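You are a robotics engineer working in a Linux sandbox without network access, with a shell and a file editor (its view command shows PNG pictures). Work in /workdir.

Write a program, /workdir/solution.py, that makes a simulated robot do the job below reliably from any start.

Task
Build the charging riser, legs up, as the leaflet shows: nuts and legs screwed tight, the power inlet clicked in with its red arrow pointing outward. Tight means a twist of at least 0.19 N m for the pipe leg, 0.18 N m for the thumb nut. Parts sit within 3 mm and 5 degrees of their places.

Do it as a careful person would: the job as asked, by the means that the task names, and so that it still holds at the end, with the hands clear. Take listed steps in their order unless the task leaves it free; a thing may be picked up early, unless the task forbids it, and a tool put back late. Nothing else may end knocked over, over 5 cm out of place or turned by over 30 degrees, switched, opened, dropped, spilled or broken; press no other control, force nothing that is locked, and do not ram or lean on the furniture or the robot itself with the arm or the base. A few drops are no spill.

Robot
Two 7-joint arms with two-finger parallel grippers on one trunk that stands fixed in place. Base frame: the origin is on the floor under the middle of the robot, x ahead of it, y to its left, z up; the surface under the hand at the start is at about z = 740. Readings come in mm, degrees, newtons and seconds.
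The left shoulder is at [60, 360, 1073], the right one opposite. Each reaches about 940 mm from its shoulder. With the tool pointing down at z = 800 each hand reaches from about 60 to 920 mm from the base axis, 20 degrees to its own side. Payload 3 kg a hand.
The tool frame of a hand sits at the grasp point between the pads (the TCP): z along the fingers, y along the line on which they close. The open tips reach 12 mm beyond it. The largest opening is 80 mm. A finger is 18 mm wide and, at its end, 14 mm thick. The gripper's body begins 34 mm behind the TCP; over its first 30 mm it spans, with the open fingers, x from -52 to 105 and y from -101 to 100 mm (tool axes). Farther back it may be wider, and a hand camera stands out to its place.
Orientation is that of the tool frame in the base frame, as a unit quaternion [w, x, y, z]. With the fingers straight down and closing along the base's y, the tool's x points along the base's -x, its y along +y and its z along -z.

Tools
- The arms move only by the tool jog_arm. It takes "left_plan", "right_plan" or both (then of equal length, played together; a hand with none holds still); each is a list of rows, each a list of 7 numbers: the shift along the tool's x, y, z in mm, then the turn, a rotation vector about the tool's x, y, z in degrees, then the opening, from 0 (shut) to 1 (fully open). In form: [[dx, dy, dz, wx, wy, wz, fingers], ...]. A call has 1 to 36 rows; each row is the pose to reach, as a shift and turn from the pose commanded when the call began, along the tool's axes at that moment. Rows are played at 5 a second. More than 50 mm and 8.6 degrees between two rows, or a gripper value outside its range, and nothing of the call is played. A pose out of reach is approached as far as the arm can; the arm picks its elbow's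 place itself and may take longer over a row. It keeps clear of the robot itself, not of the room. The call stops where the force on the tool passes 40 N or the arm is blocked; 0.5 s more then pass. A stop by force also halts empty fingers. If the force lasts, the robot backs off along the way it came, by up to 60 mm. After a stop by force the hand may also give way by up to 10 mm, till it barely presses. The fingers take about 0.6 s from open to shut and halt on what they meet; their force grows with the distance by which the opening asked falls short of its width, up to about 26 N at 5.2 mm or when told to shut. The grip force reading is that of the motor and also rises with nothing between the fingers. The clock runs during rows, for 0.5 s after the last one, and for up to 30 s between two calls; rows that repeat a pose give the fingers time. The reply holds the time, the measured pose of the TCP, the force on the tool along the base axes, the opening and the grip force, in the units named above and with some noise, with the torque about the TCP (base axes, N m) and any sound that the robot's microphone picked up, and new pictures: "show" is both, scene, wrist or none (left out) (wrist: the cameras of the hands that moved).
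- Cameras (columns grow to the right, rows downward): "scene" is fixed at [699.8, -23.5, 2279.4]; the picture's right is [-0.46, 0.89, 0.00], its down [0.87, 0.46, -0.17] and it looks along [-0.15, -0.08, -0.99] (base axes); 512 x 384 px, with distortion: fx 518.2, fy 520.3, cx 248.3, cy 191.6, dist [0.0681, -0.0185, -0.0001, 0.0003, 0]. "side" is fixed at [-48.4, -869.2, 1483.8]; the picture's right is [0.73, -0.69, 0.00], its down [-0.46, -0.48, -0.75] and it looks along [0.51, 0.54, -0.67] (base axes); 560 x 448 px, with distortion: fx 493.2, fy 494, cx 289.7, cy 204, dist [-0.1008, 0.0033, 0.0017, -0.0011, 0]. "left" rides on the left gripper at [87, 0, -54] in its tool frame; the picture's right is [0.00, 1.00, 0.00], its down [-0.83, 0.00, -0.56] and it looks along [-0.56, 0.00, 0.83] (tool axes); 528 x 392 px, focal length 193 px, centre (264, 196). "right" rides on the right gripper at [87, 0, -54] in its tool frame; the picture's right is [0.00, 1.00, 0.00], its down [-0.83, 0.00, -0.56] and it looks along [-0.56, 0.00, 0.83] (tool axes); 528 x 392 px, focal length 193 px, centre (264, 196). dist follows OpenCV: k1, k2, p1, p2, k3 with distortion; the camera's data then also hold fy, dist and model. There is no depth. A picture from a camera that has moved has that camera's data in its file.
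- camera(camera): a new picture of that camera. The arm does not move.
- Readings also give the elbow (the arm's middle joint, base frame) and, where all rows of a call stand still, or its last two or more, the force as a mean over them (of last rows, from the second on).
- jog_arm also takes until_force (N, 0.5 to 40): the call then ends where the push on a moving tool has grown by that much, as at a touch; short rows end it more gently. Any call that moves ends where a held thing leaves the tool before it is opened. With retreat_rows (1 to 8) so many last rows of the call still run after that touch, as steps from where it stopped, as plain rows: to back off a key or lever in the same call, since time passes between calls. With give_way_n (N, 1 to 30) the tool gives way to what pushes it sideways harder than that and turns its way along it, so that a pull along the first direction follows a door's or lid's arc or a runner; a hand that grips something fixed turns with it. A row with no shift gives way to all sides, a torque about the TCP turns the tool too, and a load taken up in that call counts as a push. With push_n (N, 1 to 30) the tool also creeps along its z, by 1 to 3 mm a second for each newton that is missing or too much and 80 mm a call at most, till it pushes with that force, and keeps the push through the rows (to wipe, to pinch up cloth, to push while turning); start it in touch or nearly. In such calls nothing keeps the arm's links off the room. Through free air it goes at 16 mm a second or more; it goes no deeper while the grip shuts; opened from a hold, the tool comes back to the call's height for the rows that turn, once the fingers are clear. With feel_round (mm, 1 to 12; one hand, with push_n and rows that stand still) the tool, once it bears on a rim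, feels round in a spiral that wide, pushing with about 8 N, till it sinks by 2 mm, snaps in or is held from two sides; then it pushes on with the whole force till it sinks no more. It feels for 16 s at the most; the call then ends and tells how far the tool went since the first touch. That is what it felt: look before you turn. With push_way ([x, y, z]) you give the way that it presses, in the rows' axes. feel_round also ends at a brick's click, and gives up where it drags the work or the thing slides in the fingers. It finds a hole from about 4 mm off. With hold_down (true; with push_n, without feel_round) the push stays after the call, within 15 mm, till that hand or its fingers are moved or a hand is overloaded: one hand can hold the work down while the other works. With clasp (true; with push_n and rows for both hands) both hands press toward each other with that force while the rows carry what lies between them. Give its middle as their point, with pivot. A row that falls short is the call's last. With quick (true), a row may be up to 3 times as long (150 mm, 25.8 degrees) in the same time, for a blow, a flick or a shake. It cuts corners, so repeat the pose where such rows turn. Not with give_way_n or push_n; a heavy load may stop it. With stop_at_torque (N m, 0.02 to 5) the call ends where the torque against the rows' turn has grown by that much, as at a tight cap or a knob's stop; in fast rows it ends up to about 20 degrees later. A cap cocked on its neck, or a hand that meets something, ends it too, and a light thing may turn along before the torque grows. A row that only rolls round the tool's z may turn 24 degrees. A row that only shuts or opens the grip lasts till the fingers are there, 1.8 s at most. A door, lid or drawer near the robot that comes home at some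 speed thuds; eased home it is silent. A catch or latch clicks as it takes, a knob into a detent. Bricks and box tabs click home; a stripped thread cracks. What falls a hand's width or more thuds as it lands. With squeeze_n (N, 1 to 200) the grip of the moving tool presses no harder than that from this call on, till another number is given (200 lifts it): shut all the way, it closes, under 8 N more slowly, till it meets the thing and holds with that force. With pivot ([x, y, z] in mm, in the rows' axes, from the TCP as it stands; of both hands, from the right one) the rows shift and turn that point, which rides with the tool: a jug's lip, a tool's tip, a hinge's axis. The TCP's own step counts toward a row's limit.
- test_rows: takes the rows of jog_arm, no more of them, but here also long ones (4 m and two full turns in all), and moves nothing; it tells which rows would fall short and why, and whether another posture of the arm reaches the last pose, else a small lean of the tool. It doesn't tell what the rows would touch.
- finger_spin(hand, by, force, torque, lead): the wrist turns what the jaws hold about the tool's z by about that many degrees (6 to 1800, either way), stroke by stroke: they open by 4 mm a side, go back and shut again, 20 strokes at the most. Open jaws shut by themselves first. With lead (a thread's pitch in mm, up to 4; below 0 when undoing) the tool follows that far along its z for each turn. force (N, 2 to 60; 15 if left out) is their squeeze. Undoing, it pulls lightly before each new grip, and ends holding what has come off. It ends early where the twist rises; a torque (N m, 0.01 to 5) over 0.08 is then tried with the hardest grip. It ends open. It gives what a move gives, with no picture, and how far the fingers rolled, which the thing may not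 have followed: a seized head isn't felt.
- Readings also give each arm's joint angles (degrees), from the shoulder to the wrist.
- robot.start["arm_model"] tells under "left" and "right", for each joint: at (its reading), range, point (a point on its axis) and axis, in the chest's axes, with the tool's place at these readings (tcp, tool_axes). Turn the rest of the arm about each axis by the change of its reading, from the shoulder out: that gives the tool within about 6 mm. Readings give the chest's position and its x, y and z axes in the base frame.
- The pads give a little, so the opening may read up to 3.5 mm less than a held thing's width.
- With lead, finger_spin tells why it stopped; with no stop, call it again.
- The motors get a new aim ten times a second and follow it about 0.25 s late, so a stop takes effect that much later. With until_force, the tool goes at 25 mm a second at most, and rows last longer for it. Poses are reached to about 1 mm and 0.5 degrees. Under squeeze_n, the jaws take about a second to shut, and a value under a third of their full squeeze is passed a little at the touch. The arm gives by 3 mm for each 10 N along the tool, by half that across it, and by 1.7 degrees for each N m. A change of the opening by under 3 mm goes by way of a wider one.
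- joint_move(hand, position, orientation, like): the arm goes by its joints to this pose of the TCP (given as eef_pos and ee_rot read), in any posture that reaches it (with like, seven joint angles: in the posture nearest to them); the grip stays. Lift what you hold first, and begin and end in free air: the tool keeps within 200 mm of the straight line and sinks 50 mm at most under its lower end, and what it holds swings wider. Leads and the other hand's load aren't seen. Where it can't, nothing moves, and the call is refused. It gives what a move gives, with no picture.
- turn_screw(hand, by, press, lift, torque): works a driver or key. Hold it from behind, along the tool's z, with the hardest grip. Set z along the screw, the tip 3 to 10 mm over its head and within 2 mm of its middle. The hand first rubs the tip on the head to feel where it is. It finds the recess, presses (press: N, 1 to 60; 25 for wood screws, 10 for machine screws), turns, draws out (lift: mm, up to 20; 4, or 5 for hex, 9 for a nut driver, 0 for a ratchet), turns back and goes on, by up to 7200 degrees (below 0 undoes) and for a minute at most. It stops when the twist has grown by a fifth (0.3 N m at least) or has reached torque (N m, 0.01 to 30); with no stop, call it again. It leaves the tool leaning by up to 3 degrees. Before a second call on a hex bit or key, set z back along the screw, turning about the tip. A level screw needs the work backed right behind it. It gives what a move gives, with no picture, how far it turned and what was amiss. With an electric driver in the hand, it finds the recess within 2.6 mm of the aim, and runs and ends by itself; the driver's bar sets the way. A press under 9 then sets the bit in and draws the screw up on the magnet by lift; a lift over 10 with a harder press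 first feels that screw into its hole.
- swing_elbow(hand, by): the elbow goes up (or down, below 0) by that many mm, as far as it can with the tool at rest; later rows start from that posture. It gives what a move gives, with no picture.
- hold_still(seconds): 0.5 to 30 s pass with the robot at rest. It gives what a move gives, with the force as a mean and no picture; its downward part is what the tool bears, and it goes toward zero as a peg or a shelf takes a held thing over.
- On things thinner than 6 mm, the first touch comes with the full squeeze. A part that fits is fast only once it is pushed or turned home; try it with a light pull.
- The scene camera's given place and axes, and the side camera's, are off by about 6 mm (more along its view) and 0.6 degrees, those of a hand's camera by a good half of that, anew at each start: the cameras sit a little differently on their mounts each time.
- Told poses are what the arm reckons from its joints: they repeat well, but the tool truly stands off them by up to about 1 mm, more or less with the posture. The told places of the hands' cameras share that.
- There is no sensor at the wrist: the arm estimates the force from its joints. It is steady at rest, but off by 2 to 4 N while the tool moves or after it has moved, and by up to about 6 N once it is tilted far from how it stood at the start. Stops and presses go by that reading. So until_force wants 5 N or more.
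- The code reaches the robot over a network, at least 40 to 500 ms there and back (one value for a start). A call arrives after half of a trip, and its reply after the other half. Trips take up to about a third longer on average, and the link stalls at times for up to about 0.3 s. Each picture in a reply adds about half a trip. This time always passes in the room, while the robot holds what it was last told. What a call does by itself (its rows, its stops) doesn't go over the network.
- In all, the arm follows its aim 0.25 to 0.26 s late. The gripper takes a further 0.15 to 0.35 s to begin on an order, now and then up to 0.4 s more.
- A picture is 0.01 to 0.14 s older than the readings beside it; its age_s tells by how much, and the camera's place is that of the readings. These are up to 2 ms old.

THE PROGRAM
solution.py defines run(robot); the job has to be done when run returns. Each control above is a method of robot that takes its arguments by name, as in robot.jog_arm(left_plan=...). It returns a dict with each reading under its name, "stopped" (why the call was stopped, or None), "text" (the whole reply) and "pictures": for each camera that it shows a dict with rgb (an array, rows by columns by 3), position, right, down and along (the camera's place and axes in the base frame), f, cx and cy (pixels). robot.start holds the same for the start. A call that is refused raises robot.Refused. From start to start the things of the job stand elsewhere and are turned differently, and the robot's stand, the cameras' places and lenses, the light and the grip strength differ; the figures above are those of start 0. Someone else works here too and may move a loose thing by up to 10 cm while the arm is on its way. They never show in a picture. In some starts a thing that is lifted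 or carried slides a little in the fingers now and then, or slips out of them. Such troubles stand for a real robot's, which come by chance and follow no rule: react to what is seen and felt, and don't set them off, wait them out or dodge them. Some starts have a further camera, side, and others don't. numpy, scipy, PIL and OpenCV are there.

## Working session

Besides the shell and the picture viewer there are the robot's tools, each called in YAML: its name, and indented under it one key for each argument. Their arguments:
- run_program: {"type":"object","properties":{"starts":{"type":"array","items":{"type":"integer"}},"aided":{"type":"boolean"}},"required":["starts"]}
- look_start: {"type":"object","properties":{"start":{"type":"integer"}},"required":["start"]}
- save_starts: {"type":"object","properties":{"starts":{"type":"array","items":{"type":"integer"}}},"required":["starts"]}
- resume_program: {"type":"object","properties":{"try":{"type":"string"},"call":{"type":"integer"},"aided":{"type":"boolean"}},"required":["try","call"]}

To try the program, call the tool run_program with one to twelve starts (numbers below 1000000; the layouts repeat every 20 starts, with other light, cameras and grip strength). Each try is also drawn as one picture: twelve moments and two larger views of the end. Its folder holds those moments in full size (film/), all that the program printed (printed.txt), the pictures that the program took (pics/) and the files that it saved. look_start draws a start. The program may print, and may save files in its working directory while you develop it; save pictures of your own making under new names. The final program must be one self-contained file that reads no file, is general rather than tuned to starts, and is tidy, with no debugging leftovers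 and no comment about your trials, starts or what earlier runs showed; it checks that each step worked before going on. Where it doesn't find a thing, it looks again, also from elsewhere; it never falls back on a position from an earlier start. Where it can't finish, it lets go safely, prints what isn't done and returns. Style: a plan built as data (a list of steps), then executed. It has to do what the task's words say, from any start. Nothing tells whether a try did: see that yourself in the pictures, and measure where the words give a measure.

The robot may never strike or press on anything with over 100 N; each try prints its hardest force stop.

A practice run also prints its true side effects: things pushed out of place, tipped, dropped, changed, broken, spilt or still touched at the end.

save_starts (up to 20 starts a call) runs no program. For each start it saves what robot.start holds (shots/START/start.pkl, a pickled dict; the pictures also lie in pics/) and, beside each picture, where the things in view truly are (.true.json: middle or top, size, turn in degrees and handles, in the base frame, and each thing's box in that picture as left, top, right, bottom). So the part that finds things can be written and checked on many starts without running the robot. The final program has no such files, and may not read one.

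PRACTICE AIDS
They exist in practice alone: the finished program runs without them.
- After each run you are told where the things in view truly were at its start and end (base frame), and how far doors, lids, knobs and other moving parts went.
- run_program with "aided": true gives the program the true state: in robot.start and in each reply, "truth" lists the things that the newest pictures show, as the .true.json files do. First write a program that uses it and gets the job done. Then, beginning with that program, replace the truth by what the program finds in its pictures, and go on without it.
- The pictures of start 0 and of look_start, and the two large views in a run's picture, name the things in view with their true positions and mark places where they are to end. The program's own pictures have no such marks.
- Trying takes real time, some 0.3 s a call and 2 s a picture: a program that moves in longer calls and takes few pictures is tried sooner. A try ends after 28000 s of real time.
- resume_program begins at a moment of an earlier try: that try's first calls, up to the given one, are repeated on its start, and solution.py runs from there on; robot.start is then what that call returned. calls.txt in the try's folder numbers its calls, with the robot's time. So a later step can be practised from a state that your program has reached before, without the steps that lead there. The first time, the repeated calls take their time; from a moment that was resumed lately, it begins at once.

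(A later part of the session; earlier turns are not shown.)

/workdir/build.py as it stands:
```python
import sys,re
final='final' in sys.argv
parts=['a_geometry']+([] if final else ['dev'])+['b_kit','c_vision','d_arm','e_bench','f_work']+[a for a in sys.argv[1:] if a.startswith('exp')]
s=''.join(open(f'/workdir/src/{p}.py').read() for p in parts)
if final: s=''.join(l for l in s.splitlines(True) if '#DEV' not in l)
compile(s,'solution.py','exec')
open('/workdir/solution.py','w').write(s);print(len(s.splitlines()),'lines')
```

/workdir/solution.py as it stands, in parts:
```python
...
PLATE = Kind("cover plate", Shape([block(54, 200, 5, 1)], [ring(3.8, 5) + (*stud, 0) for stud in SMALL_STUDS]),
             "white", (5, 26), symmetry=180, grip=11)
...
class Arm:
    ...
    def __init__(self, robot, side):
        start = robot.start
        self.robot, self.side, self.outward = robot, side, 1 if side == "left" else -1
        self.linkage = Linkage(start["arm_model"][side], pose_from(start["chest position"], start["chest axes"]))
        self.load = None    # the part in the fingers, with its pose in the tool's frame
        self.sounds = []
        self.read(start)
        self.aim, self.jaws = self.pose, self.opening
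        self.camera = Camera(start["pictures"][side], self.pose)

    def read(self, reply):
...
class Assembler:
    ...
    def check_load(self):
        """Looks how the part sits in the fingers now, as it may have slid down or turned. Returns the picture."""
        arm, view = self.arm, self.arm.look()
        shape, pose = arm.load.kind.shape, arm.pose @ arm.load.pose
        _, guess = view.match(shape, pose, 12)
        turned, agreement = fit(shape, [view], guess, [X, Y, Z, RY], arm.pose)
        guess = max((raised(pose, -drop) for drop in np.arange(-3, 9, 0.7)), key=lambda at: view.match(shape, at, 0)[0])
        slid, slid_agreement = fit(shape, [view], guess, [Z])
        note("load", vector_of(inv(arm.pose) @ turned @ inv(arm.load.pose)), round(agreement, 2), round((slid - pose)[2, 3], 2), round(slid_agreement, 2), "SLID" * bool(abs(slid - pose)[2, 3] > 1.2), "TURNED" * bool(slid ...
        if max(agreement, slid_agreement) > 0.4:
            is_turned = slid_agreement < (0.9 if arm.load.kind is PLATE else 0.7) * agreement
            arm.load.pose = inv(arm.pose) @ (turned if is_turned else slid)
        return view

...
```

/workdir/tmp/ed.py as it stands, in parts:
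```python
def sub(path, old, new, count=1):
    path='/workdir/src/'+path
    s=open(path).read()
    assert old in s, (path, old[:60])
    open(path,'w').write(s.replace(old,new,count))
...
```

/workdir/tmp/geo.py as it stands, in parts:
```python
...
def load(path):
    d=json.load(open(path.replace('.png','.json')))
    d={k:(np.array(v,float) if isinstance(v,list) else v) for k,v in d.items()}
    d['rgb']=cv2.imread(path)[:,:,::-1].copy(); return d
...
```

```bash
cd /workdir && cat tmp/lib.py tmp/ed.py tmp/held.py tmp/t10.py tmp/t13.py tmp/show.py tr.sh; ls runs; ls tmp
```

```text
import sys,pickle,glob,json,time
exec(''.join(open('/workdir/src/'+f).read() for f in ('a_geometry.py','b_kit.py','c_vision.py','d_arm.py','e_bench.py','f_work.py')))
VERBOSE=[0]
def note(*a):
    if VERBOSE[0]: print('##',*a)
def trace_call(*a): pass
def log_view(*a): pass
KINDS={k.name:k for k in (COIL,FOAM,INLET,PLATE,NUT,FLANGE,LEG,GLIDE)}
from mont import mont
np.set_printoptions(precision=2,suppress=True,linewidth=200)
CAM=np.eye(4);CAM[:3,:3]=Rotation.from_matrix(np.array([[0,1,0],[-.8272,0,-.5619],[-.5619,0,.8272]]).T).as_matrix();CAM[:3,3]=86.8,0,-53.2
def newcam():
    c=Camera.__new__(Camera);c.mount=CAM.copy();c.table_colour=np.float32([140,108,85]);return c
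def mkview(p,cam,opening,tool=None):
    if tool is None: tool=pose_from(p['position'],[p['right'],p['down'],p['along']])@inv(CAM)
    v=View(p,cam,tool,opening);v.raw=p['rgb'];return v
def startviews(s):
    d=pickle.load(open(f'/workdir/shots/{s}/start.pkl','rb'))
    return [mkview(d['pictures'][k],newcam(),80) for k in ('left','right')]
def crop(v,shape,pose,S=360,text='',reach=1.5):
    P,uv,n=v.contour(shape,pose);sh=v.shows(uv);u=uv[sh] if sh.sum()>3 else uv.clip(0,500)
    c=(u.min(0)+u.max(0))/2;k=S/((u.max(0)-u.min(0)).max()*1.25+14)
    M=np.array([[k,0,S/2-k*c[0]],[0,k,S/2-k*c[1]]])
    im=cv2.warpAffine(v.raw,M,(S,S),flags=cv2.INTER_CUBIC)[:,:,::-1].copy()
    e=v.edges(shape,pose,reach)[1]
    for q in e@M[:,:2].T+M[:,2]: cv2.circle(im,(int(round(q[0])),int(round(q[1]))),1,(0,255,0),-1)
    for q in uv[sh]@M[:,:2].T+M[:,2]: cv2.circle(im,(int(round(q[0])),int(round(q[1]))),1,(0,0,255),-1)
    cv2.putText(im,text,(2,14),0,.5,(255,0,255),1)
    return im
def sub(path, old, new, count=1):
    path='/workdir/src/'+path
    s=open(path).read()
    assert old in s, (path, old[:60])
    open(path,'w').write(s.replace(old,new,count))
def between(path, first, last, new):
    path='/workdir/src/'+path
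    s=open(path).read()
    i=s.index(first); j=s.index(last,i+1)
    open(path,'w').write(s[:i]+new+s[j:])
G,K,V,A,B,W='a_geometry.py','b_kit.py','c_vision.py','d_arm.py','e_bench.py','f_work.py'
import sys,pickle,glob
from lib import *
NAMES={'coil unit':'charging coil unit','flange':'leg flange'}
def views(path):
    f=open(path+'/views.pkl','rb')
    while True:
        try: yield pickle.load(f)
        except Exception: return
if __name__=='__main__':
  for path in sys.argv[1:]:
    print(path)
    for v in views(path):
        if v['load'] and v['truth']:
            name,pose=v['load']; k=[k for k in KINDS if k.name==name][0] if isinstance(KINDS,(list,tuple)) else [k for k in KINDS.values() if k.name==name][0]
            est=apply(v['tool']@pose,(0,0,k.height/2))
            c=[t for t in v['truth'] if t['name']==NAMES.get(name,name)]
            if not c: continue
            t=min(c,key=lambda t:norm(np.array(t['centre'])-est))
            print('  ',v['n'],v['why'],name,(np.array(t['centre'])-est).round(1),'yaw',round(wrapped(t['yaw']-yaw_of(v['tool']@pose),90),1) if k.symmetry else '','tilt',t['tilt'])
from held import *
def mk(v):
    cam=newcam();cam.mount=v['mount'];cam.table_colour=v['colour']
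    return mkview(v['picture'],cam,v['opening'],v['tool'])
if __name__=='__main__':
  ims=[]
  for s,ns in ((39,(21,31,36,41,46)),(20,(21,26,45)),(22,(41,46)),(27,(21,41))):
    for v in views(f'../runs/009_start{s}'):
        if v['n'] in ns and v['load']:
            w=mk(v);k=KINDS[v['load'][0]]
            ims.append(crop(w,k.shape,v['tool']@v['load'][1],440,f"{s} {v['n']}"))
  cv2.imwrite('o.png',np.vstack([np.hstack(ims[i:i+4]) for i in (0,4,8)]))
from t11 import *
VERBOSE[0]=1
class FakeArm: pass
for run,s in (('012',39),('009',39),('009',22)):
  D=get(run,s)
  for n,v in D.items():
    if v['why']=='check_load' and D[n-1]['why']=='pick_up':
        k=KINDS[v['load'][0]];g=D[n-1];old=g['tool']@v['load'][1]
        hold=pose_of(z=k.grip,rz=round(yaw_of(inv(v['load'][1])@FINGERS_DOWN)/15)*15)@FINGERS_DOWN
        pose=g['tool']@inv(hold);pose=pose_of(*pose[:2,3],old[2,3] if k is not NUT else 740.4,rz=yaw_of(pose))
        seen,score=fit(k.shape,[mk(g)],pose,[X],pose_of(rz=yaw_of(g['tool'])),(6,3,1.5))
        print(s,n,k.name,vector_of(inv(g['tool'])@seen@hold)[:3],round(score,2),'old',vector_of(v['load'][1]@hold)[:2],end=' ')
        a=Assembler.__new__(Assembler);a.arm=FakeArm();a.arm.pose=v['tool'];a.arm.load=Part(k,inv(g['tool'])@seen);a.arm.look=lambda:mk(v)
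        a.check_load()
D=get('012',39);b=Bench(pose_of(626,-132,770.4,rz=-6))
for n,v in D.items():
    if v['why']=='seat':
        st=PLAN[len(b.fitted)];b.fitted.append(Part(st.kind,b.seat(st)));b.follow_board(mk(v))
    elif v['why']=='check_load' and D[n+1]['why']=='seat': b.follow_board(mk(v),Part(KINDS[v['load'][0]],v['tool']@v['load'][1]))
# show.py run start kind n,n,n [S] : crops round the TCP
from t10 import *
run,s,kind=sys.argv[1:4];ns=list(map(int,sys.argv[4].split(',')));S=int(sys.argv[5]) if len(sys.argv)>5 else 400
k=[x for x in KINDS.values() if kind in x.name][0];ims=[]
for v in views(f'../runs/{run}_start{s}'):
    if v['n'] in ns:
        w=mk(v)
        if v['load']: pose=v['tool']@v['load'][1]
        else:
            z=v['tool'][2,3]-k.grip-{'seat':55,'pick_up':0}.get(v['why'],45 if v['tool'][2,3]-k.grip<830 else 110)
            pose=recognise(k,w,[pose_of(*v['tool'][:2,3],z,rz=yaw_of(v['tool'])+a) for a in (0,90,180,270)])[0]
        ims.append(crop(w,k.shape,pose,S,f"{s} {v['n']} {v['why']}"))
while len(ims)%4: ims.append(ims[0]*0)
cv2.imwrite('o.png',np.vstack([np.hstack(ims[i:i+4]) for i in range(0,len(ims),4)]))
#!/bin/bash
# tr.sh run start fromstep tostep [notes]
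awk "/STEP $3 /{f=1} /STEP $4 /{f=0} f" runs/$1_start$2/trace.txt | sed 's/ j [-0-9 ]*/ /; s/  */ /g; s/stopped in row //; s/(.* hand): //' | cut -c1-${W:-200}
002_start0
003_start0
004_start0
005_start0
006_start0
007_start0
008_start22
008_start24
008_start27
008_start30
008_start34
008_start35
008_start37
008_start39
009_start20
009_start21
009_start22
009_start23
009_start24
009_start27
009_start35
009_start39
010_start20
011_start21
011_start23
011_start25
011_start26
011_start27
011_start28
011_start29
011_start31
011_start35
011_start39
012_start35
012_start39
a.png
a.txt
b.png
b.txt
cal0.pkl
cal0.py
cal1.pkl
det.pkl
dims.py
ed.py
fitb.py
fitp.py
geo.py
held.py
k.py
l0.png
l1.png
l2.png
l3.png
leaf.py
lib.py
m.png
m2.png
meas.py
mont.py
o.png
ov.py
sc0.png
sc12.png
sc18.png
sc6.png
show.py
showlog.py
t1.py
t10.py
t11.py
t12.py
t13.py
t2.py
t3.py
t4.py
t5.py
t6.py
t7.py
t8.py
t9.py
truth.py
```

```bash
cd /workdir/tmp && cat t11.py t12.py; grep -n "view\|STEP" ../runs/012_start39/trace.txt | sed -n '60,130p' | tr '\n' ';'; ls -la ../runs/012_start35 ../runs/007_start0
```

```text
from t10 import *
def get(run,s): return {v['n']:v for v in views(f'../runs/{run}_start{s}')}
def tri(rays):
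    A=sum(np.eye(3)-np.outer(d,d) for o,d in rays);b=sum((np.eye(3)-np.outer(d,d))@o for o,d in rays)
    return np.linalg.solve(A,b)
if __name__=='__main__':
  HOLE=Shape([],[ring(2.8,12)])
  for s,firsts in ((39,(52,58,64,69,75,81)),(35,(52,58,64,70,75,81))):
    D=get('012',s)
    for f in firsts:
        rays=[]
        for n in (f,f+1,f+2):
            w=mk(D[n]);p=recognise(NUT,w,[pose_of(*D[f+2]['tool'][:2,3],740.4)])[0]
            p=fit(HOLE,[w],p,[X,Y])[0];c=apply(p,(0,0,12));o=w.pose[:3,3];rays.append((o,(c-o)/norm(c-o)))
        a,b=tri(rays[:2]),tri(rays)
        print(s,f,a[2].round(1),b[2].round(1),apply(inv(D[f+2]['tool']),b))
from t11 import *
def nut(p):
    r0,z0,r1,z1,r2,z2,rh=p
    return Shape([lathe((r0,z0),(r1,z1),(r2,z2))],[ring(rh,z2),ring(r2,z2)])
p=np.array([13.6,3.7,13.7,14.3,13.0,15.2,2.7]);sets=[]
for s,firsts in ((39,(52,58,64,69,75,81)),(35,(52,58,64,70))):
    D=get('012',s)
    for f in firsts:
        ws=[mk(D[n]) for n in (f,f+1,f+2)]
        pose=ws[1].match(nut(p),pose_of(*D[f+2]['tool'][:2,3],740.4),9)[1]
        sets.append((ws,pose))
def score(p):
    t=0
    for ws,pose in sets:
        for w in ws:
            q,a=fit(nut(p),[w],pose,[X,Y],reaches=(3,1.5));t+=a
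    return t/len(sets)/3
def joint(p):
    return np.array([(lambda q,a:(q[2,3]-740.4,a))(*fit(nut(p),ws,pose,[X,Y,Z])) for ws,pose in sets]).T
best=score(p);print(best,joint(p))
for it in range(2):
  for i in (0,1,2,3,4,6):
    for d in (.2,-.2):
        while True:
            q=p.copy();q[i]+=d*(2 if i in(1,3) else 1);s=score(q)
            if s>best+.002: best,p=s,q
            else: break
  print(best,p)
print(joint(p))
251:151 view 52 look_at;254:153 view 53 look_at;260:157 view 54 pick_up;264:160 view 55 check_load;296:183 view 56 check_load;372:238 view 57 check_load;381:244 view 58 look_at;384:246 view 59 look_at;390:250 view 60 pick_up;394:253 view 61 check_load;426:276 view 62 check_load;502:331 view 63 check_load;510:337 view 64 look_at;513:339 view 65 look_at;519:343 view 66 pick_up;523:346 view 67 check_load;575:384 view 68 seat;578:## STEP 7 thumb nut (0, 82, 5);582:387 view 69 look_at;585:389 view 70 look_at;591:393 view 71 pick_up;595:396 view 72 check_load;627:419 view 73 check_load;703:474 view 74 check_load;711:480 view 75 look_at;714:482 view 76 look_at;720:486 view 77 pick_up;724:489 view 78 check_load;756:512 view 79 check_load;832:567 view 80 check_load;840:573 view 81 look_at;843:575 view 82 look_at;849:579 view 83 pick_up;853:582 view 84 check_load;905:620 view 85 seat;908:## STEP 8 flange (52, -160, 0);914:625 view 86 look_at;917:627 view 87 look_at;923:631 view 88 pick_up;927:634 view 89 check_load;935:639 view 90 seat;938:## STEP 9 flange (-52, -160, 0);941:641 view 91 look_at;944:643 view 92 look_at;950:647 view 93 pick_up;954:650 view 94 check_load;962:655 view 95 seat;965:## STEP 10 flange (52, 160, 0);968:657 view 96 look_at;971:659 view 97 look_at;977:663 view 98 pick_up;981:666 view 99 check_load;989:671 view 100 seat;992:## STEP 11 flange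 (-52, 160, 0);995:673 view 101 look_at;998:675 view 102 look_at;1004:679 view 103 pick_up;../runs/007_start0:
total 11324
drwxr-xr-x  4 agent agent    4096 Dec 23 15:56 .
drwxr-xr-x 37 agent agent    4096 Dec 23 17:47 ..
-rw-r--r--  1 agent agent    1422 Jan  1  1970 calls.txt
drwxr-xr-x  2 agent agent    4096 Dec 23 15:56 film
-rw-r--r--  1 agent agent 1594175 Jan  1  1970 film.png
-rw-r--r--  1 agent agent 9941188 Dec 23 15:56 log.pkl
drwxr-xr-x  2 agent agent    4096 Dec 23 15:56 pics
-rw-r--r--  1 agent agent    1072 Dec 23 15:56 printed.txt
-rw-r--r--  1 agent agent   12948 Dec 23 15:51 solution.py
-rw-r--r--  1 agent agent   10065 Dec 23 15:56 trace.txt

../runs/012_start35:
total 54120
drwxr-xr-x  4 agent agent     4096 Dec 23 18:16 .
drwxr-xr-x 37 agent agent     4096 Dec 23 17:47 ..
-rw-r--r--  1 agent agent    13799 Jan  1  1970 calls.txt
drwxr-xr-x  2 agent agent     4096 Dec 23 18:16 film
-rw-r--r--  1 agent agent  1540194 Jan  1  1970 film.png
drwxr-xr-x  2 agent agent    12288 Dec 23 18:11 pics
-rw-r--r--  1 agent agent      589 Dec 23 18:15 printed.txt
-rw-r--r--  1 agent agent    62525 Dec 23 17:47 solution.py
-rw-r--r--  1 agent agent    85443 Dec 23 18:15 trace.txt
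-rw-r--r--  1 agent agent 53666720 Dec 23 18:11 views.pkl
```

```bash
cd /workdir/tmp && python show.py 012 39 flange 87,88,89,90,92,93,94,95 440
```

```text
(no output)
```

View /workdir/tmp/o.png

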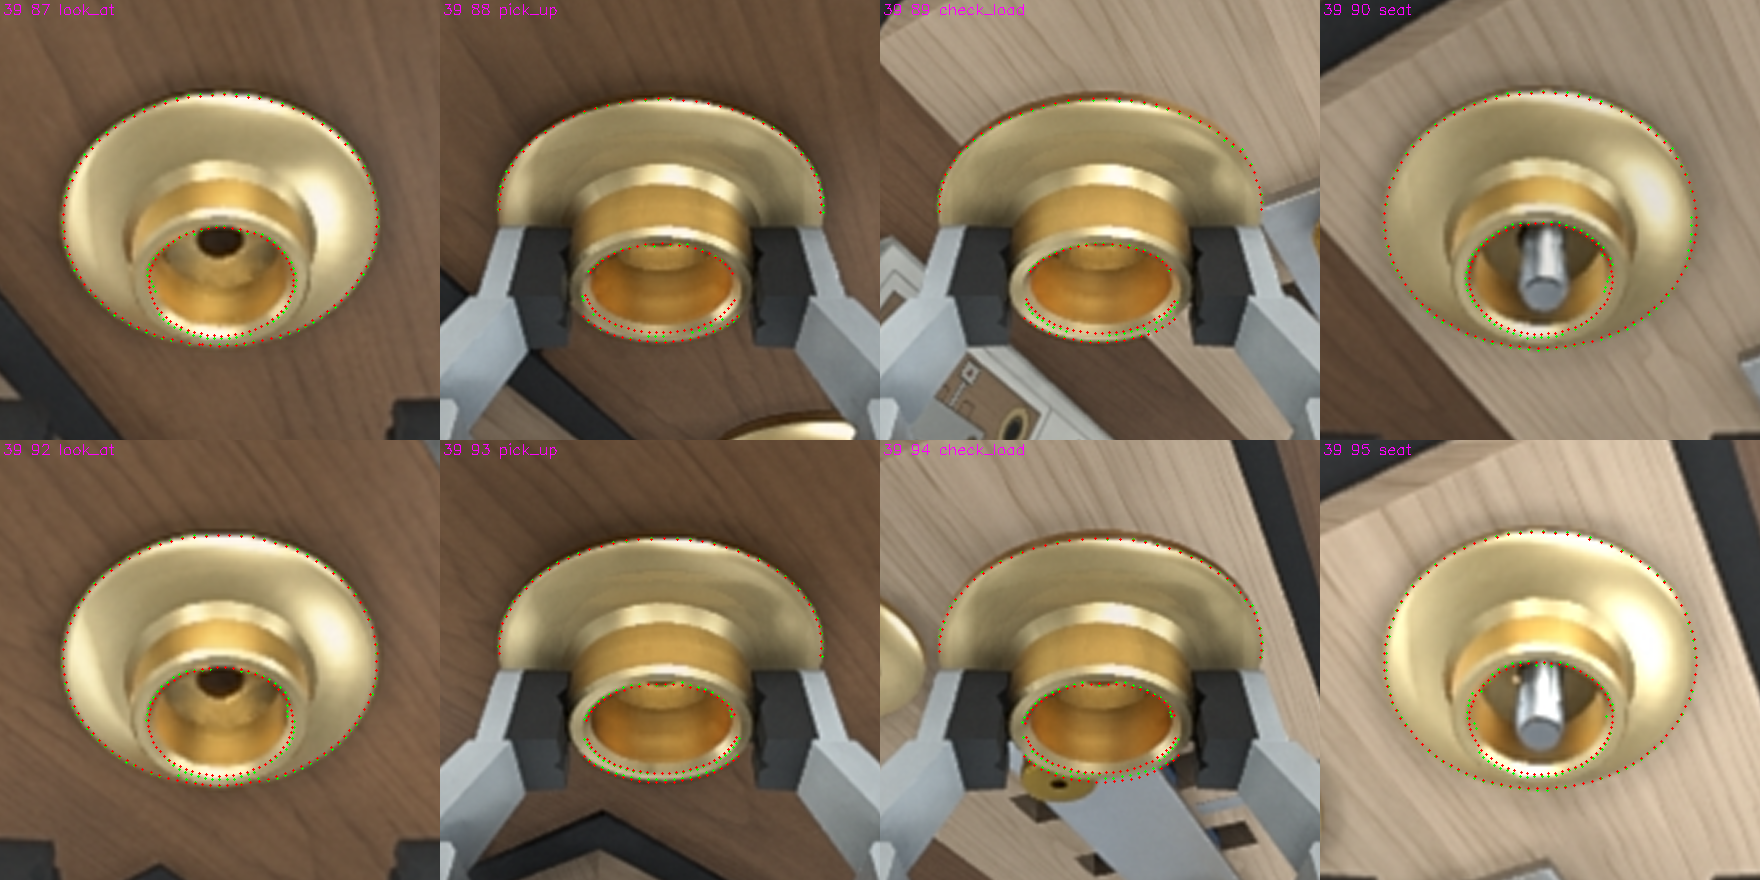

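```bash
cd /workdir/tmp && python - <<'E'
from ed import *
sub(W,'"TURNED" * bool(slid_agreement < 0.7 * agreement)','"TURNED" * bool(slid_agreement < 0.55 * agreement)')
sub(W,'(0.9 if arm.load.kind is PLATE else 0.7) * agreement','(0.8 if arm.load.kind is PLATE else 0.55) * agreement')
sub(A,'''self.sounds += re.findall(r"\\w+", str(reply.get("heard", "")))''','''self.sounds += re.findall("snap|click|pop", str(reply.get("heard", "")))''')
sub(A,'''        self.sounds = []
''','''        self.sounds = []    # of catches that took or let go
''')
E
cd .. && python build.py && python -c "
import ast,sys
s=open('solution.py').read();ast.parse(s)"; grep -h "heard\|snap" runs/012_start39/trace.txt | head -5
```

```text
1262 lines
124 200.1 r jog n=7 until=16 548.1 -124.9 790.6 y85.3 t3.5 F -1 -1 17 tw0.01 o23.2 j -35 51 57 124 -65 42 -20 heard: snap
## pressed gap 0.4 ['snap']
```

run_program:
  starts: [39,21,23,24,27,30,32,33,36,38]
  aided: true

```text
start 39: the program ran to its end; ended at 991 s after 523 calls; force stops 2, the hardest at 42 N; side effects: none; picture: runs/013_start39/film.png
truly, at the start (base frame, mm): leg flange middle [486.0, 37.0, 750.0], turned -101.0 degrees; foot glide middle [856.0, 199.0, 754.0], turned -155.0 degrees; leg flange middle [468.0, -66.0, 750.0], turned -102.0 degrees; foot glide middle [538.0, 139.0, 754.0], turned 99.0 degrees; leg flange middle [447.0, -211.0, 750.0], turned -103.0 degrees; foot glide middle [624.0, 137.0, 754.0], turned 120.0 degrees; leg flange middle [428.0, -382.0, 750.0], turned 49.0 degrees; foot glide middle [853.0, 311.0, 754.0], turned -140.0 degrees; charging coil unit middle [803.0, -393.0, 747.0], turned -97.0 degrees; foam pad middle [404.0, -573.0, 744.0], turned 110.0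 degrees; charging coil unit middle [532.0, -554.0, 747.0], turned -2.0 degrees; foam pad middle [651.0, -622.0, 744.0], turned 30.0 degrees; cover plate middle [610.0, -435.0, 754.0], turned -6.0 degrees; pipe leg middle [529.0, 278.0, 817.0], turned -96.0 degrees; pipe leg middle [606.0, 270.0, 817.0], turned -96.0 degrees; pipe leg middle [684.0, 262.0, 817.0], turned -96.0 degrees
truly, at the end (base frame, mm): leg flange middle [593.0, 32.0, 781.0], turned -112.0 degrees; foot glide middle [856.0, 199.0, 754.0], turned -155.0 degrees; leg flange middle [697.0, 20.0, 781.0], turned -109.0 degrees; foot glide middle [661.0, -297.0, 890.0], turned 94.0 degrees; leg flange middle [661.0, -298.0, 781.0], turned -111.0 degrees; foot glide middle [557.0, -285.0, 890.0], turned 94.0 degrees; leg flange middle [558.0, -286.0, 781.0], turned 63.0 degrees; foot glide middle [853.0, 311.0, 754.0], turned -140.0 degrees; charging coil unit middle [624.0, -165.0, 754.0], turned -96.0 degrees; foam pad middle [630.0, -99.0, 766.0], turned 174.0 degrees; charging coil unit middle [631.0, -100.0, 754.0], turned 174.0 degrees; foam pad middle [624.0, -165.0, 766.0], turned 84.0 degrees; cover plate middle [627.0, -132.0, 773.0], turned 84.0 degrees; pipe leg middle [593.0, 32.0, 833.0], turned -111.0 degrees; pipe leg middle [558.0, -286.0, 833.0], turned 175.0 degrees; pipe leg middle [696.0, 21.0, 833.0], turned -116.0 degrees
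foot glide: the left arm fell short: out of reach; trying again
Stopped: the left arm fell short: out of reach. Not fitted: foot glide, foot glide.
The hands could not be withdrawn: the left arm fell short: out of reach.

start 21: the program ran to its end; ended at 397 s after 216 calls; force stops 0; side effects: none; picture: runs/013_start21/film.png
truly, at the start (base frame, mm): leg flange middle [391.0, 197.0, 750.0], turned 179.0 degrees; foot glide middle [718.0, 248.0, 754.0], turned -63.0 degrees; leg flange middle [369.0, -12.0, 750.0], turned -100.0 degrees; foot glide middle [502.0, 410.0, 754.0], turned 71.0 degrees; leg flange middle [341.0, -121.0, 750.0], turned 20.0 degrees; foot glide middle [365.0, 311.0, 754.0], turned 150.0 degrees; leg flange middle [342.0, -223.0, 750.0], turned -92.0 degrees; foot glide middle [433.0, 421.0, 754.0], turned -69.0 degrees; charging coil unit middle [424.0, -576.0, 747.0], turned -38.0 degrees; foam pad middle [714.0, -513.0, 744.0], turned 127.0 degrees; charging coil unit middle [339.0, -363.0, 747.0], turned 32.0 degrees; foam pad middle [534.0, -468.0, 744.0], turned -32.0 degrees; cover plate middle [510.0, -385.0, 754.0], turned -6.0 degrees; pipe leg middle [429.0, 328.0, 817.0], turned -96.0 degrees; pipe leg middle [506.0, 319.0, 817.0], turned -96.0 degrees; pipe leg middle [584.0, 311.0, 817.0], turned -96.0 degrees
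truly, at the end (base frame, mm): leg flange middle [391.0, 197.0, 750.0], turned 179.0 degrees; foot glide middle [718.0, 248.0, 754.0], turned -63.0 degrees; leg flange middle [369.0, -12.0, 750.0], turned -100.0 degrees; foot glide middle [502.0, 410.0, 754.0], turned 71.0 degrees; leg flange middle [341.0, -121.0, 750.0], turned 20.0 degrees; foot glide middle [365.0, 311.0, 754.0], turned 150.0 degrees; leg flange middle [342.0, -223.0, 750.0], turned -92.0 degrees; foot glide middle [433.0, 421.0, 754.0], turned -69.0 degrees; foam pad middle [529.0, -46.0, 766.0], turned 173.0 degrees; charging coil unit middle [529.0, -47.0, 754.0], turned 83.0 degrees; foam pad middle [522.0, -111.0, 766.0], turned -6.0 degrees; cover plate middle [525.0, -79.0, 773.0], turned 83.0 degrees; pipe leg middle [429.0, 328.0, 817.0], turned -96.0 degrees; pipe leg middle [506.0, 319.0, 817.0], turned -96.0 degrees; pipe leg middle [584.0, 311.0, 817.0], turned -96.0 degrees; pipe leg middle [661.0, 303.0, 817.0], turned -96.0 degrees
thumb nut: the thumb nut slipped out of the fingers; trying again
Stopped: the left arm fell short: stopped in row 1 (left hand): the held thing left the tool; the commanded pose is now the measured one. Not fitted: thumb nut, flange, flange, flange, flange, pipe leg, pipe leg, pipe leg, pipe leg, foot glide, foot glide, foot glide, foot glide.

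start 23: the program ran to its end; ended at 1161 s after 603 calls; force stops 3, the hardest at 42 N; side effects: none; picture: runs/013_start23/film.png
truly, at the start (base frame, mm): leg flange middle [381.0, 84.0, 750.0], turned -89.0 degrees; foot glide middle [657.0, 376.0, 754.0], turned -132.0 degrees; leg flange middle [376.0, -11.0, 750.0], turned -96.0 degrees; foot glide middle [780.0, 232.0, 754.0], turned -124.0 degrees; leg flange middle [333.0, -136.0, 750.0], turned -120.0 degrees; foot glide middle [435.0, 201.0, 754.0], turned -138.0 degrees; leg flange middle [348.0, -253.0, 750.0], turned -1.0 degrees; foot glide middle [410.0, 407.0, 754.0], turned 106.0 degrees; charging coil unit middle [410.0, -533.0, 747.0], turned -86.0 degrees; foam pad middle [708.0, -385.0, 744.0], turned -177.0 degrees; charging coil unit middle [314.0, -408.0, 747.0], turned 80.0 degrees; foam pad middle [556.0, -495.0, 744.0], turned 89.0 degrees; cover plate middle [510.0, -385.0, 754.0], turned -6.0 degrees; pipe leg middle [428.0, 328.0, 817.0], turned -96.0 degrees; pipe leg middle [506.0, 320.0, 817.0], turned -96.0 degrees; pipe leg middle [584.0, 312.0, 817.0], turned -96.0 degrees
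truly, at the end (base frame, mm): leg flange middle [455.0, -236.0, 781.0], turned -76.0 degrees; foot glide middle [594.0, 70.0, 890.0], turned -178.0 degrees; leg flange middle [558.0, -248.0, 781.0], turned -63.0 degrees; foot glide middle [455.0, -236.0, 890.0], turned -171.0 degrees; leg flange middle [593.0, 71.0, 781.0], turned -66.0 degrees; foot glide middle [559.0, -247.0, 890.0], turned 175.0 degrees; leg flange middle [491.0, 81.0, 781.0], turned 53.0 degrees; foot glide middle [490.0, 82.0, 890.0], turned 59.0 degrees; charging coil unit middle [520.0, -115.0, 754.0], turned -6.0 degrees; foam pad middle [527.0, -49.0, 766.0], turned 84.0 degrees; charging coil unit middle [528.0, -49.0, 754.0], turned 174.0 degrees; foam pad middle [520.0, -114.0, 766.0], turned 84.0 degrees; cover plate middle [524.0, -82.0, 773.0], turned 84.0 degrees; pipe leg middle [491.0, 82.0, 833.0], turned -137.0 degrees; pipe leg middle [455.0, -236.0, 833.0], turned -156.0 degrees; pipe leg middle [559.0, -247.0, 833.0], turned -162.0 degrees
The foot glide may not be quite home.
The riser is built.

start 24: the program ran to its end; ended at 1208 s after 623 calls; force stops 1, the hardest at 40 N; side effects: none; picture: runs/013_start24/film.png
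truly, at the start (base frame, mm): leg flange middle [423.0, 135.0, 750.0], turned -96.0 degrees; foot glide middle [401.0, 208.0, 754.0], turned -77.0 degrees; leg flange middle [420.0, 40.0, 750.0], turned -88.0 degrees; foot glide middle [864.0, 289.0, 754.0], turned -58.0 degrees; leg flange middle [396.0, -81.0, 750.0], turned -163.0 degrees; foot glide middle [591.0, 262.0, 754.0], turned -16.0 degrees; leg flange middle [387.0, -228.0, 750.0], turned -39.0 degrees; foot glide middle [504.0, 430.0, 754.0], turned 110.0 degrees; charging coil unit middle [384.0, -355.0, 747.0], turned -149.0 degrees; foam pad middle [451.0, -443.0, 744.0], turned -14.0 degrees; charging coil unit middle [550.0, -444.0, 747.0], turned 87.0 degrees; foam pad middle [732.0, -391.0, 744.0], turned -131.0 degrees; cover plate middle [560.0, -335.0, 754.0], turned -6.0 degrees; pipe leg middle [479.0, 378.0, 817.0], turned -96.0 degrees; pipe leg middle [556.0, 369.0, 817.0], turned -96.0 degrees; pipe leg middle [634.0, 361.0, 817.0], turned -96.0 degrees
truly, at the end (base frame, mm): leg flange middle [645.0, 121.0, 781.0], turned -83.0 degrees; foot glide middle [609.0, -196.0, 890.0], turned -124.0 degrees; leg flange middle [506.0, -184.0, 781.0], turned -95.0 degrees; foot glide middle [646.0, 121.0, 890.0], turned -124.0 degrees; leg flange middle [609.0, -197.0, 781.0], turned -149.0 degrees; foot glide middle [542.0, 133.0, 890.0], turned -42.0 degrees; leg flange middle [542.0, 134.0, 781.0], turned 35.0 degrees; foot glide middle [505.0, -185.0, 890.0], turned 23.0 degrees; charging coil unit middle [579.0, 2.0, 754.0], turned -97.0 degrees; foam pad middle [579.0, 3.0, 766.0], turned -7.0 degrees; foam pad middle [572.0, -64.0, 766.0], turned -96.0 degrees; cover plate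 middle [575.0, -31.0, 773.0], turned 83.0 degrees; pipe leg middle [542.0, 134.0, 833.0], turned -103.0 degrees; pipe leg middle [506.0, -184.0, 833.0], turned -147.0 degrees; pipe leg middle [609.0, -196.0, 833.0], turned -140.0 degrees; pipe leg middle [646.0, 122.0, 833.0], turned -110.0 degrees
foot glide: the foot glide is no longer where it was; trying again
foot glide: the fingers met something beside the foot glide; trying again
foot glide: the fingers met something beside the foot glide; trying again
foot glide: the fingers met something beside the foot glide; trying again
The foot glide may not be quite home.
The riser is built.

start 27: the program ran to its end; ended at 1220 s after 667 calls; force stops 4, the hardest at 42 N; side effects: none; picture: runs/013_start27/film.png
truly, at the start (base frame, mm): leg flange middle [378.0, 161.0, 750.0], turned 0.0 degrees; foot glide middle [646.0, 121.0, 754.0], turned 157.0 degrees; leg flange middle [363.0, -28.0, 750.0], turned -102.0 degrees; foot glide middle [534.0, 364.0, 754.0], turned 139.0 degrees; leg flange middle [332.0, -161.0, 750.0], turned 25.0 degrees; foot glide middle [579.0, 203.0, 759.0], turned -98.0 degrees; leg flange middle [317.0, -296.0, 750.0], turned -164.0 degrees; foot glide middle [831.0, 207.0, 754.0], turned -157.0 degrees; charging coil unit middle [354.0, -412.0, 747.0], turned -117.0 degrees; foam pad middle [726.0, -486.0, 744.0], turned 18.0 degrees; charging coil unit middle [359.0, -646.0, 747.0], turned -110.0 degrees; foam pad middle [491.0, -601.0, 744.0], turned 152.0 degrees; cover plate middle [510.0, -435.0, 754.0], turned -6.0 degrees; pipe leg middle [429.0, 278.0, 817.0], turned -96.0 degrees; pipe leg middle [506.0, 270.0, 817.0], turned -96.0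 degrees; pipe leg middle [584.0, 262.0, 817.0], turned -96.0 degrees
truly, at the end (base frame, mm): leg flange middle [593.0, 22.0, 781.0], turned -26.0 degrees; foot glide middle [561.0, -295.0, 890.0], turned 110.0 degrees; leg flange middle [457.0, -286.0, 781.0], turned -150.0 degrees; foot glide middle [457.0, -285.0, 890.0], turned 114.0 degrees; leg flange middle [561.0, -296.0, 781.0], turned 60.0 degrees; foot glide middle [579.0, 203.0, 759.0], turned -98.0 degrees; leg flange middle [489.0, 32.0, 781.0], turned -130.0 degrees; foot glide middle [592.0, 23.0, 890.0], turned 177.0 degrees; charging coil unit middle [528.0, -98.0, 754.0], turned -95.0 degrees; foam pad middle [528.0, -98.0, 766.0], turned 84.0 degrees; charging coil unit middle [522.0, -163.0, 754.0], turned -6.0 degrees; foam pad middle [521.0, -163.0, 766.0], turned -96.0 degrees; cover plate middle [525.0, -131.0, 773.0], turned 84.0 degrees; pipe leg middle [457.0, -285.0, 833.0], turned -165.0 degrees; pipe leg middle [561.0, -296.0, 833.0], turned -149.0 degrees; pipe leg middle [593.0, 23.0, 833.0], turned -109.0 degrees
foam pad: the foam pad is no longer where it was; trying again
foot glide: the fingers did not close on the foot glide; trying again
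The foot glide may not be quite home.
foot glide: the fingers did not close on the foot glide; trying again
foot glide: the fingers did not close on the foot glide; trying again
The foot glide may not be quite home.
foot glide: the fingers did not close on the foot glide; trying again
foot glide: the fingers did not close on the foot glide; trying again
foot glide: the fingers did not close on the foot glide; trying again
foot glide: the fingers did not close on the foot glide; trying again
foot glide: the fingers did not close on the foot glide; trying again
foot glide: the fingers did not close on the foot glide; trying again
foot glide: the fingers did not close on the foot glide; trying again
Stopped: the foot glide could not be fitted. Not fitted: foot glide.

start 30: the program ran to its end; ended at 1174 s after 651 calls; force stops 1, the hardest at 40 N; side effects: none; picture: runs/013_start30/film.png
truly, at the start (base frame, mm): leg flange middle [488.0, 232.0, 750.0], turned -102.0 degrees; foot glide middle [774.0, 527.0, 754.0], turned 98.0 degrees; leg flange middle [471.0, 113.0, 750.0], turned -95.0 degrees; foot glide middle [647.0, 301.0, 754.0], turned -132.0 degrees; leg flange middle [462.0, -13.0, 750.0], turned -99.0 degrees; foot glide middle [882.0, 264.0, 754.0], turned 172.0 degrees; leg flange middle [453.0, -129.0, 750.0], turned -96.0 degrees; foot glide middle [497.0, 529.0, 754.0], turned 113.0 degrees; charging coil unit middle [622.0, -412.0, 747.0], turned -108.0 degrees; foam pad middle [446.0, -224.0, 744.0], turned -99.0 degrees; charging coil unit middle [531.0, -422.0, 747.0], turned 3.0 degrees; foam pad middle [442.0, -359.0, 744.0], turned -141.0 degrees; cover plate middle [610.0, -285.0, 754.0], turned -6.0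 degrees; pipe leg middle [528.0, 428.0, 817.0], turned -96.0 degrees; pipe leg middle [606.0, 420.0, 817.0], turned -96.0 degrees; pipe leg middle [684.0, 412.0, 817.0], turned -96.0 degrees
truly, at the end (base frame, mm): leg flange middle [694.0, 172.0, 781.0], turned -93.0 degrees; foot glide middle [651.0, -146.0, 890.0], turned 29.0 degrees; leg flange middle [592.0, 185.0, 781.0], turned -58.0 degrees; foot glide middle [695.0, 171.0, 890.0], turned -140.0 degrees; leg flange middle [651.0, -146.0, 781.0], turned -73.0 degrees; foot glide middle [591.0, 185.0, 890.0], turned -176.0 degrees; leg flange middle [549.0, -131.0, 781.0], turned -82.0 degrees; foot glide middle [548.0, -132.0, 890.0], turned 46.0 degrees; foam pad middle [617.0, -12.0, 766.0], turned -97.0 degrees; cover plate middle [621.0, 21.0, 773.0], turned 82.0 degrees; pipe leg middle [592.0, 186.0, 833.0], turned -140.0 degrees; pipe leg middle [548.0, -131.0, 833.0], turned -143.0 degrees; pipe leg middle [651.0, -146.0, 833.0], turned -140.0 degrees; pipe leg middle [695.0, 171.0, 833.0], turned -114.0 degrees; thumb nut middle [610.0, -61.0, 784.0], turned -8.0 degrees; thumb nut middle [633.0, 101.0, 784.0], turned 113.0 degrees
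The fingers slip on the thumb nut; it may not be tight.
The fingers slip on the thumb nut; it may not be tight.
flange: the flange is no longer where it was; trying again
The riser is built.

start 32: the program ran to its end; ended at 295 s after 142 calls; force stops 0; side effects: none; picture: runs/013_start32/film.png
truly, at the start (base frame, mm): leg flange middle [406.0, 145.0, 750.0], turned 87.0 degrees; foot glide middle [431.0, 277.0, 754.0], turned -48.0 degrees; leg flange middle [426.0, 39.0, 750.0], turned -96.0 degrees; foot glide middle [595.0, 231.0, 754.0], turned 117.0 degrees; leg flange middle [414.0, -70.0, 750.0], turned -96.0 degrees; foot glide middle [493.0, 249.0, 754.0], turned 24.0 degrees; leg flange middle [388.0, -179.0, 750.0], turned 134.0 degrees; foot glide middle [626.0, 431.0, 754.0], turned -12.0 degrees; charging coil unit middle [387.0, -325.0, 747.0], turned -53.0 degrees; foam pad middle [622.0, -437.0, 744.0], turned -119.0 degrees; charging coil unit middle [483.0, -496.0, 747.0], turned 77.0 degrees; foam pad middle [758.0, -398.0, 744.0], turned 173.0 degrees; cover plate middle [560.0, -335.0, 754.0], turned -6.0 degrees; pipe leg middle [479.0, 378.0, 817.0], turned -96.0 degrees; pipe leg middle [556.0, 369.0, 817.0], turned -96.0 degrees; pipe leg middle [634.0, 361.0, 817.0], turned -96.0 degrees
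truly, at the end (base frame, mm): leg flange middle [406.0, 145.0, 750.0], turned 87.0 degrees; foot glide middle [431.0, 277.0, 754.0], turned -48.0 degrees; leg flange middle [426.0, 39.0, 750.0], turned -96.0 degrees; foot glide middle [595.0, 231.0, 754.0], turned 117.0 degrees; leg flange middle [414.0, -70.0, 750.0], turned -96.0 degrees; foot glide middle [493.0, 249.0, 754.0], turned 24.0 degrees; leg flange middle [388.0, -179.0, 750.0], turned 134.0 degrees; foot glide middle [626.0, 431.0, 754.0], turned -12.0 degrees; charging coil unit middle [581.0, 0.0, 754.0], turned -6.0 degrees; foam pad middle [622.0, -437.0, 744.0], turned -119.0 degrees; charging coil unit middle [574.0, -64.0, 754.0], turned 174.0 degrees; foam pad middle [758.0, -398.0, 744.0], turned 173.0 degrees; cover plate middle [560.0, -335.0, 754.0], turned -6.0 degrees; pipe leg middle [479.0, 378.0, 817.0], turned -96.0 degrees; pipe leg middle [556.0, 369.0, 817.0], turned -96.0 degrees; pipe leg middle [634.0, 361.0, 817.0], turned -96.0 degrees
coil unit: the coil unit slipped out of the fingers; trying again
coil unit: the coil unit is no longer where it was; trying again
Stopped: no coil unit is to be seen. Not fitted: coil unit, foam pad, foam pad, power inlet, cover plate, thumb nut, thumb nut, flange, flange, flange, flange, pipe leg, pipe leg, pipe leg, pipe leg, foot glide, foot glide, foot glide, foot glide.

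start 33: the program ran to its end; ended at 1108 s after 621 calls; force stops 5, the hardest at 42 N; side effects: none; picture: runs/013_start33/film.png
truly, at the start (base frame, mm): leg flange middle [483.0, 145.0, 750.0], turned -102.0 degrees; foot glide middle [577.0, 444.0, 754.0], turned 36.0 degrees; leg flange middle [461.0, 34.0, 750.0], turned -104.0 degrees; foot glide middle [528.0, 238.0, 754.0], turned -105.0 degrees; leg flange middle [448.0, -84.0, 750.0], turned -97.0 degrees; foot glide middle [658.0, 234.0, 754.0], turned -68.0 degrees; leg flange middle [453.0, -179.0, 750.0], turned -96.0 degrees; foot glide middle [842.0, 241.0, 754.0], turned -86.0 degrees; charging coil unit middle [417.0, -264.0, 747.0], turned 4.0 degrees; foam pad middle [607.0, -474.0, 744.0], turned -50.0 degrees; charging coil unit middle [446.0, -451.0, 747.0], turned -162.0 degrees; foam pad middle [849.0, -419.0, 744.0], turned -33.0 degrees; cover plate middle [610.0, -335.0, 754.0], turned -6.0 degrees; pipe leg middle [528.0, 378.0, 817.0], turned -96.0 degrees; pipe leg middle [606.0, 370.0, 817.0], turned -96.0 degrees; pipe leg middle [684.0, 362.0, 817.0], turned -96.0 degrees
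truly, at the end (base frame, mm): leg flange middle [689.0, 125.0, 781.0], turned -88.0 degrees; foot glide middle [690.0, 126.0, 890.0], turned -29.0 degrees; leg flange middle [587.0, 134.0, 781.0], turned -90.0 degrees; foot glide middle [660.0, -194.0, 890.0], turned -150.0 degrees; leg flange middle [659.0, -193.0, 781.0], turned -63.0 degrees; foot glide middle [557.0, -184.0, 890.0], turned -133.0 degrees; leg flange middle [557.0, -183.0, 781.0], turned -101.0 degrees; foot glide middle [587.0, 135.0, 890.0], turned -109.0 degrees; charging coil unit middle [621.0, -61.0, 754.0], turned -5.0 degrees; foam pad middle [619.0, -62.0, 766.0], turned -5.0 degrees; charging coil unit middle [627.0, 4.0, 754.0], turned -95.0 degrees; foam pad middle [627.0, 4.0, 766.0], turned -6.0 degrees; cover plate middle [623.0, -29.0, 773.0], turned 85.0 degrees; pipe leg middle [586.0, 135.0, 833.0], turned -115.0 degrees; pipe leg middle [556.0, -183.0, 833.0], turned -165.0 degrees; pipe leg middle [660.0, -193.0, 833.0], turned -156.0 degrees
coil unit: the coil unit is no longer where it was; trying again
The riser is built.

start 36: the program ran to its end; ended at 1335 s after 631 calls; force stops 3, the hardest at 41 N; side effects: none; picture: runs/013_start36/film.png
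truly, at the start (base frame, mm): leg flange middle [381.0, 158.0, 750.0], turned -97.0 degrees; foot glide middle [468.0, 249.0, 754.0], turned 30.0 degrees; leg flange middle [368.0, 35.0, 750.0], turned -93.0 degrees; foot glide middle [452.0, 439.0, 754.0], turned -34.0 degrees; leg flange middle [364.0, -70.0, 750.0], turned -96.0 degrees; foot glide middle [523.0, 238.0, 754.0], turned -77.0 degrees; leg flange middle [325.0, -174.0, 750.0], turned -35.0 degrees; foot glide middle [765.0, 284.0, 754.0], turned -44.0 degrees; charging coil unit middle [345.0, -351.0, 747.0], turned -87.0 degrees; foam pad middle [333.0, -455.0, 744.0], turned 152.0 degrees; charging coil unit middle [426.0, -491.0, 747.0], turned -133.0 degrees; foam pad middle [655.0, -342.0, 744.0], turned 93.0 degrees; cover plate middle [510.0, -335.0, 754.0], turned -6.0 degrees; pipe leg middle [428.0, 378.0, 817.0], turned -96.0 degrees; pipe leg middle [506.0, 370.0, 817.0], turned -96.0 degrees; pipe leg middle [584.0, 362.0, 817.0], turned -96.0 degrees
truly, at the end (base frame, mm): leg flange middle [595.0, 119.0, 781.0], turned -144.0 degrees; foot glide middle [491.0, 132.0, 890.0], turned 13.0 degrees; leg flange middle [454.0, -186.0, 781.0], turned -160.0 degrees; foot glide middle [454.0, -186.0, 890.0], turned -100.0 degrees; leg flange middle [557.0, -198.0, 781.0], turned -162.0 degrees; foot glide middle [595.0, 119.0, 890.0], turned -81.0 degrees; leg flange middle [492.0, 131.0, 781.0], turned 0.0 degrees; foot glide middle [558.0, -198.0, 890.0], turned -90.0 degrees; charging coil unit middle [528.0, 0.0, 754.0], turned -97.0 degrees; foam pad middle [529.0, 0.0, 766.0], turned 173.0 degrees; charging coil unit middle [521.0, -65.0, 754.0], turned -97.0 degrees; foam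 pad middle [521.0, -65.0, 766.0], turned 173.0 degrees; cover plate middle [525.0, -33.0, 773.0], turned 84.0 degrees; pipe leg middle [492.0, 132.0, 833.0], turned -137.0 degrees; pipe leg middle [454.0, -186.0, 833.0], turned -150.0 degrees; pipe leg middle [557.0, -198.0, 833.0], turned -146.0 degrees
foam pad: the foam pad is no longer where it was; trying again
The foot glide may not be quite home.
The foot glide may not be quite home.
The riser is built.

start 38: the program ran to its end; ended at 1092 s after 583 calls; force stops 7, the hardest at 41 N; side effects: none; picture: runs/013_start38/film.png
truly, at the start (base frame, mm): leg flange middle [423.0, 96.0, 750.0], turned -91.0 degrees; foot glide middle [456.0, 190.0, 754.0], turned 25.0 degrees; leg flange middle [413.0, -2.0, 750.0], turned -95.0 degrees; foot glide middle [841.0, 306.0, 754.0], turned -136.0 degrees; leg flange middle [403.0, -119.0, 750.0], turned -97.0 degrees; foot glide middle [395.0, 191.0, 754.0], turned -76.0 degrees; leg flange middle [397.0, -244.0, 750.0], turned -107.0 degrees; foot glide middle [796.0, 221.0, 754.0], turned 78.0 degrees; charging coil unit middle [398.0, -343.0, 747.0], turned -125.0 degrees; foam pad middle [511.0, -518.0, 744.0], turned -79.0 degrees; charging coil unit middle [380.0, -510.0, 747.0], turned -132.0 degrees; foam pad middle [709.0, -506.0, 744.0], turned -101.0 degrees; cover plate middle [560.0, -385.0, 754.0], turned -6.0 degrees; pipe leg middle [478.0, 328.0, 817.0], turned -96.0 degrees; pipe leg middle [556.0, 320.0, 817.0], turned -96.0 degrees; pipe leg middle [634.0, 312.0, 817.0], turned -96.0 degrees
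truly, at the end (base frame, mm): leg flange middle [645.0, 71.0, 781.0], turned -116.0 degrees; foot glide middle [507.0, -236.0, 890.0], turned -41.0 degrees; leg flange middle [541.0, 82.0, 781.0], turned -121.0 degrees; foot glide middle [542.0, 82.0, 890.0], turned -163.0 degrees; leg flange middle [507.0, -236.0, 781.0], turned -123.0 degrees; foot glide middle [610.0, -247.0, 890.0], turned -144.0 degrees; leg flange middle [610.0, -247.0, 781.0], turned -113.0 degrees; foot glide middle [645.0, 72.0, 890.0], turned 52.0 degrees; charging coil unit middle [573.0, -114.0, 754.0], turned -96.0 degrees; foam pad middle [573.0, -114.0, 766.0], turned -6.0 degrees; charging coil unit middle [580.0, -49.0, 754.0], turned -96.0 degrees; foam pad middle [580.0, -49.0, 766.0], turned -6.0 degrees; cover plate middle [577.0, -81.0, 773.0], turned 83.0 degrees; pipe leg middle [542.0, 82.0, 833.0], turned -133.0 degrees; pipe leg middle [507.0, -236.0, 833.0], turned -143.0 degrees; pipe leg middle [610.0, -247.0, 833.0], turned -174.0 degrees
The foot glide may not be quite home.
The foot glide may not be quite home.
The foot glide may not be quite home.
The foot glide may not be quite home.
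The riser is built.
```

```bash
cd /workdir; ls runs | tail -11; cat runs/013_start30/printed.txt; for s in 39 21 23 24 27 30 32 33 36 38; do echo "== $s"; grep -c SLID runs/013_start$s/trace.txt; grep -n "TURNED\|TROUBLE\|NOT \|crack\|pop\|thud" runs/013_start$s/trace.txt | cut -c1-160 | head -12; done
```

```text
012_start39
013_start21
013_start23
013_start24
013_start27
013_start30
013_start32
013_start33
013_start36
013_start38
013_start39
The fingers slip on the thumb nut; it may not be tight.
The fingers slip on the thumb nut; it may not be tight.
flange: the flange is no longer where it was; trying again
The riser is built.
== 39
5
814:## TROUBLE the left arm fell short: out of reach
== 21
0
339:## TROUBLE the thumb nut slipped out of the fingers
== 23
4
813:## NOT HOME
== 24
3
795:## TROUBLE the foot glide is no longer where it was
868:## TROUBLE the fingers met something beside the foot glide
883:## TROUBLE the fingers met something beside the foot glide
898:## TROUBLE the fingers met something beside the foot glide
964:## NOT HOME
== 27
3
192:## TROUBLE the foam pad is no longer where it was
790:## TROUBLE the fingers did not close on the foot glide
834:## NOT HOME
850:## TROUBLE the fingers did not close on the foot glide
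866:## TROUBLE the fingers did not close on the foot glide
909:## NOT HOME
926:## TROUBLE the fingers did not close on the foot glide
942:## TROUBLE the fingers did not close on the foot glide
959:## TROUBLE the fingers did not close on the foot glide
975:## TROUBLE the fingers did not close on the foot glide
992:## TROUBLE the fingers did not close on the foot glide
1008:## TROUBLE the fingers did not close on the foot glide
== 30
1
317:## NOT TIGHT
421:## NOT TIGHT
437:## TROUBLE the flange is no longer where it was
== 32
1
112:## TROUBLE the coil unit slipped out of the fingers
131:## TROUBLE the coil unit is no longer where it was
== 33
3
98:## TROUBLE the coil unit is no longer where it was
== 36
7
175:## TROUBLE the foam pad is no longer where it was
892:## NOT HOME
971:## NOT HOME
== 38
3
767:## NOT HOME
810:## NOT HOME
868:## NOT HOME
911:## NOT HOME
```

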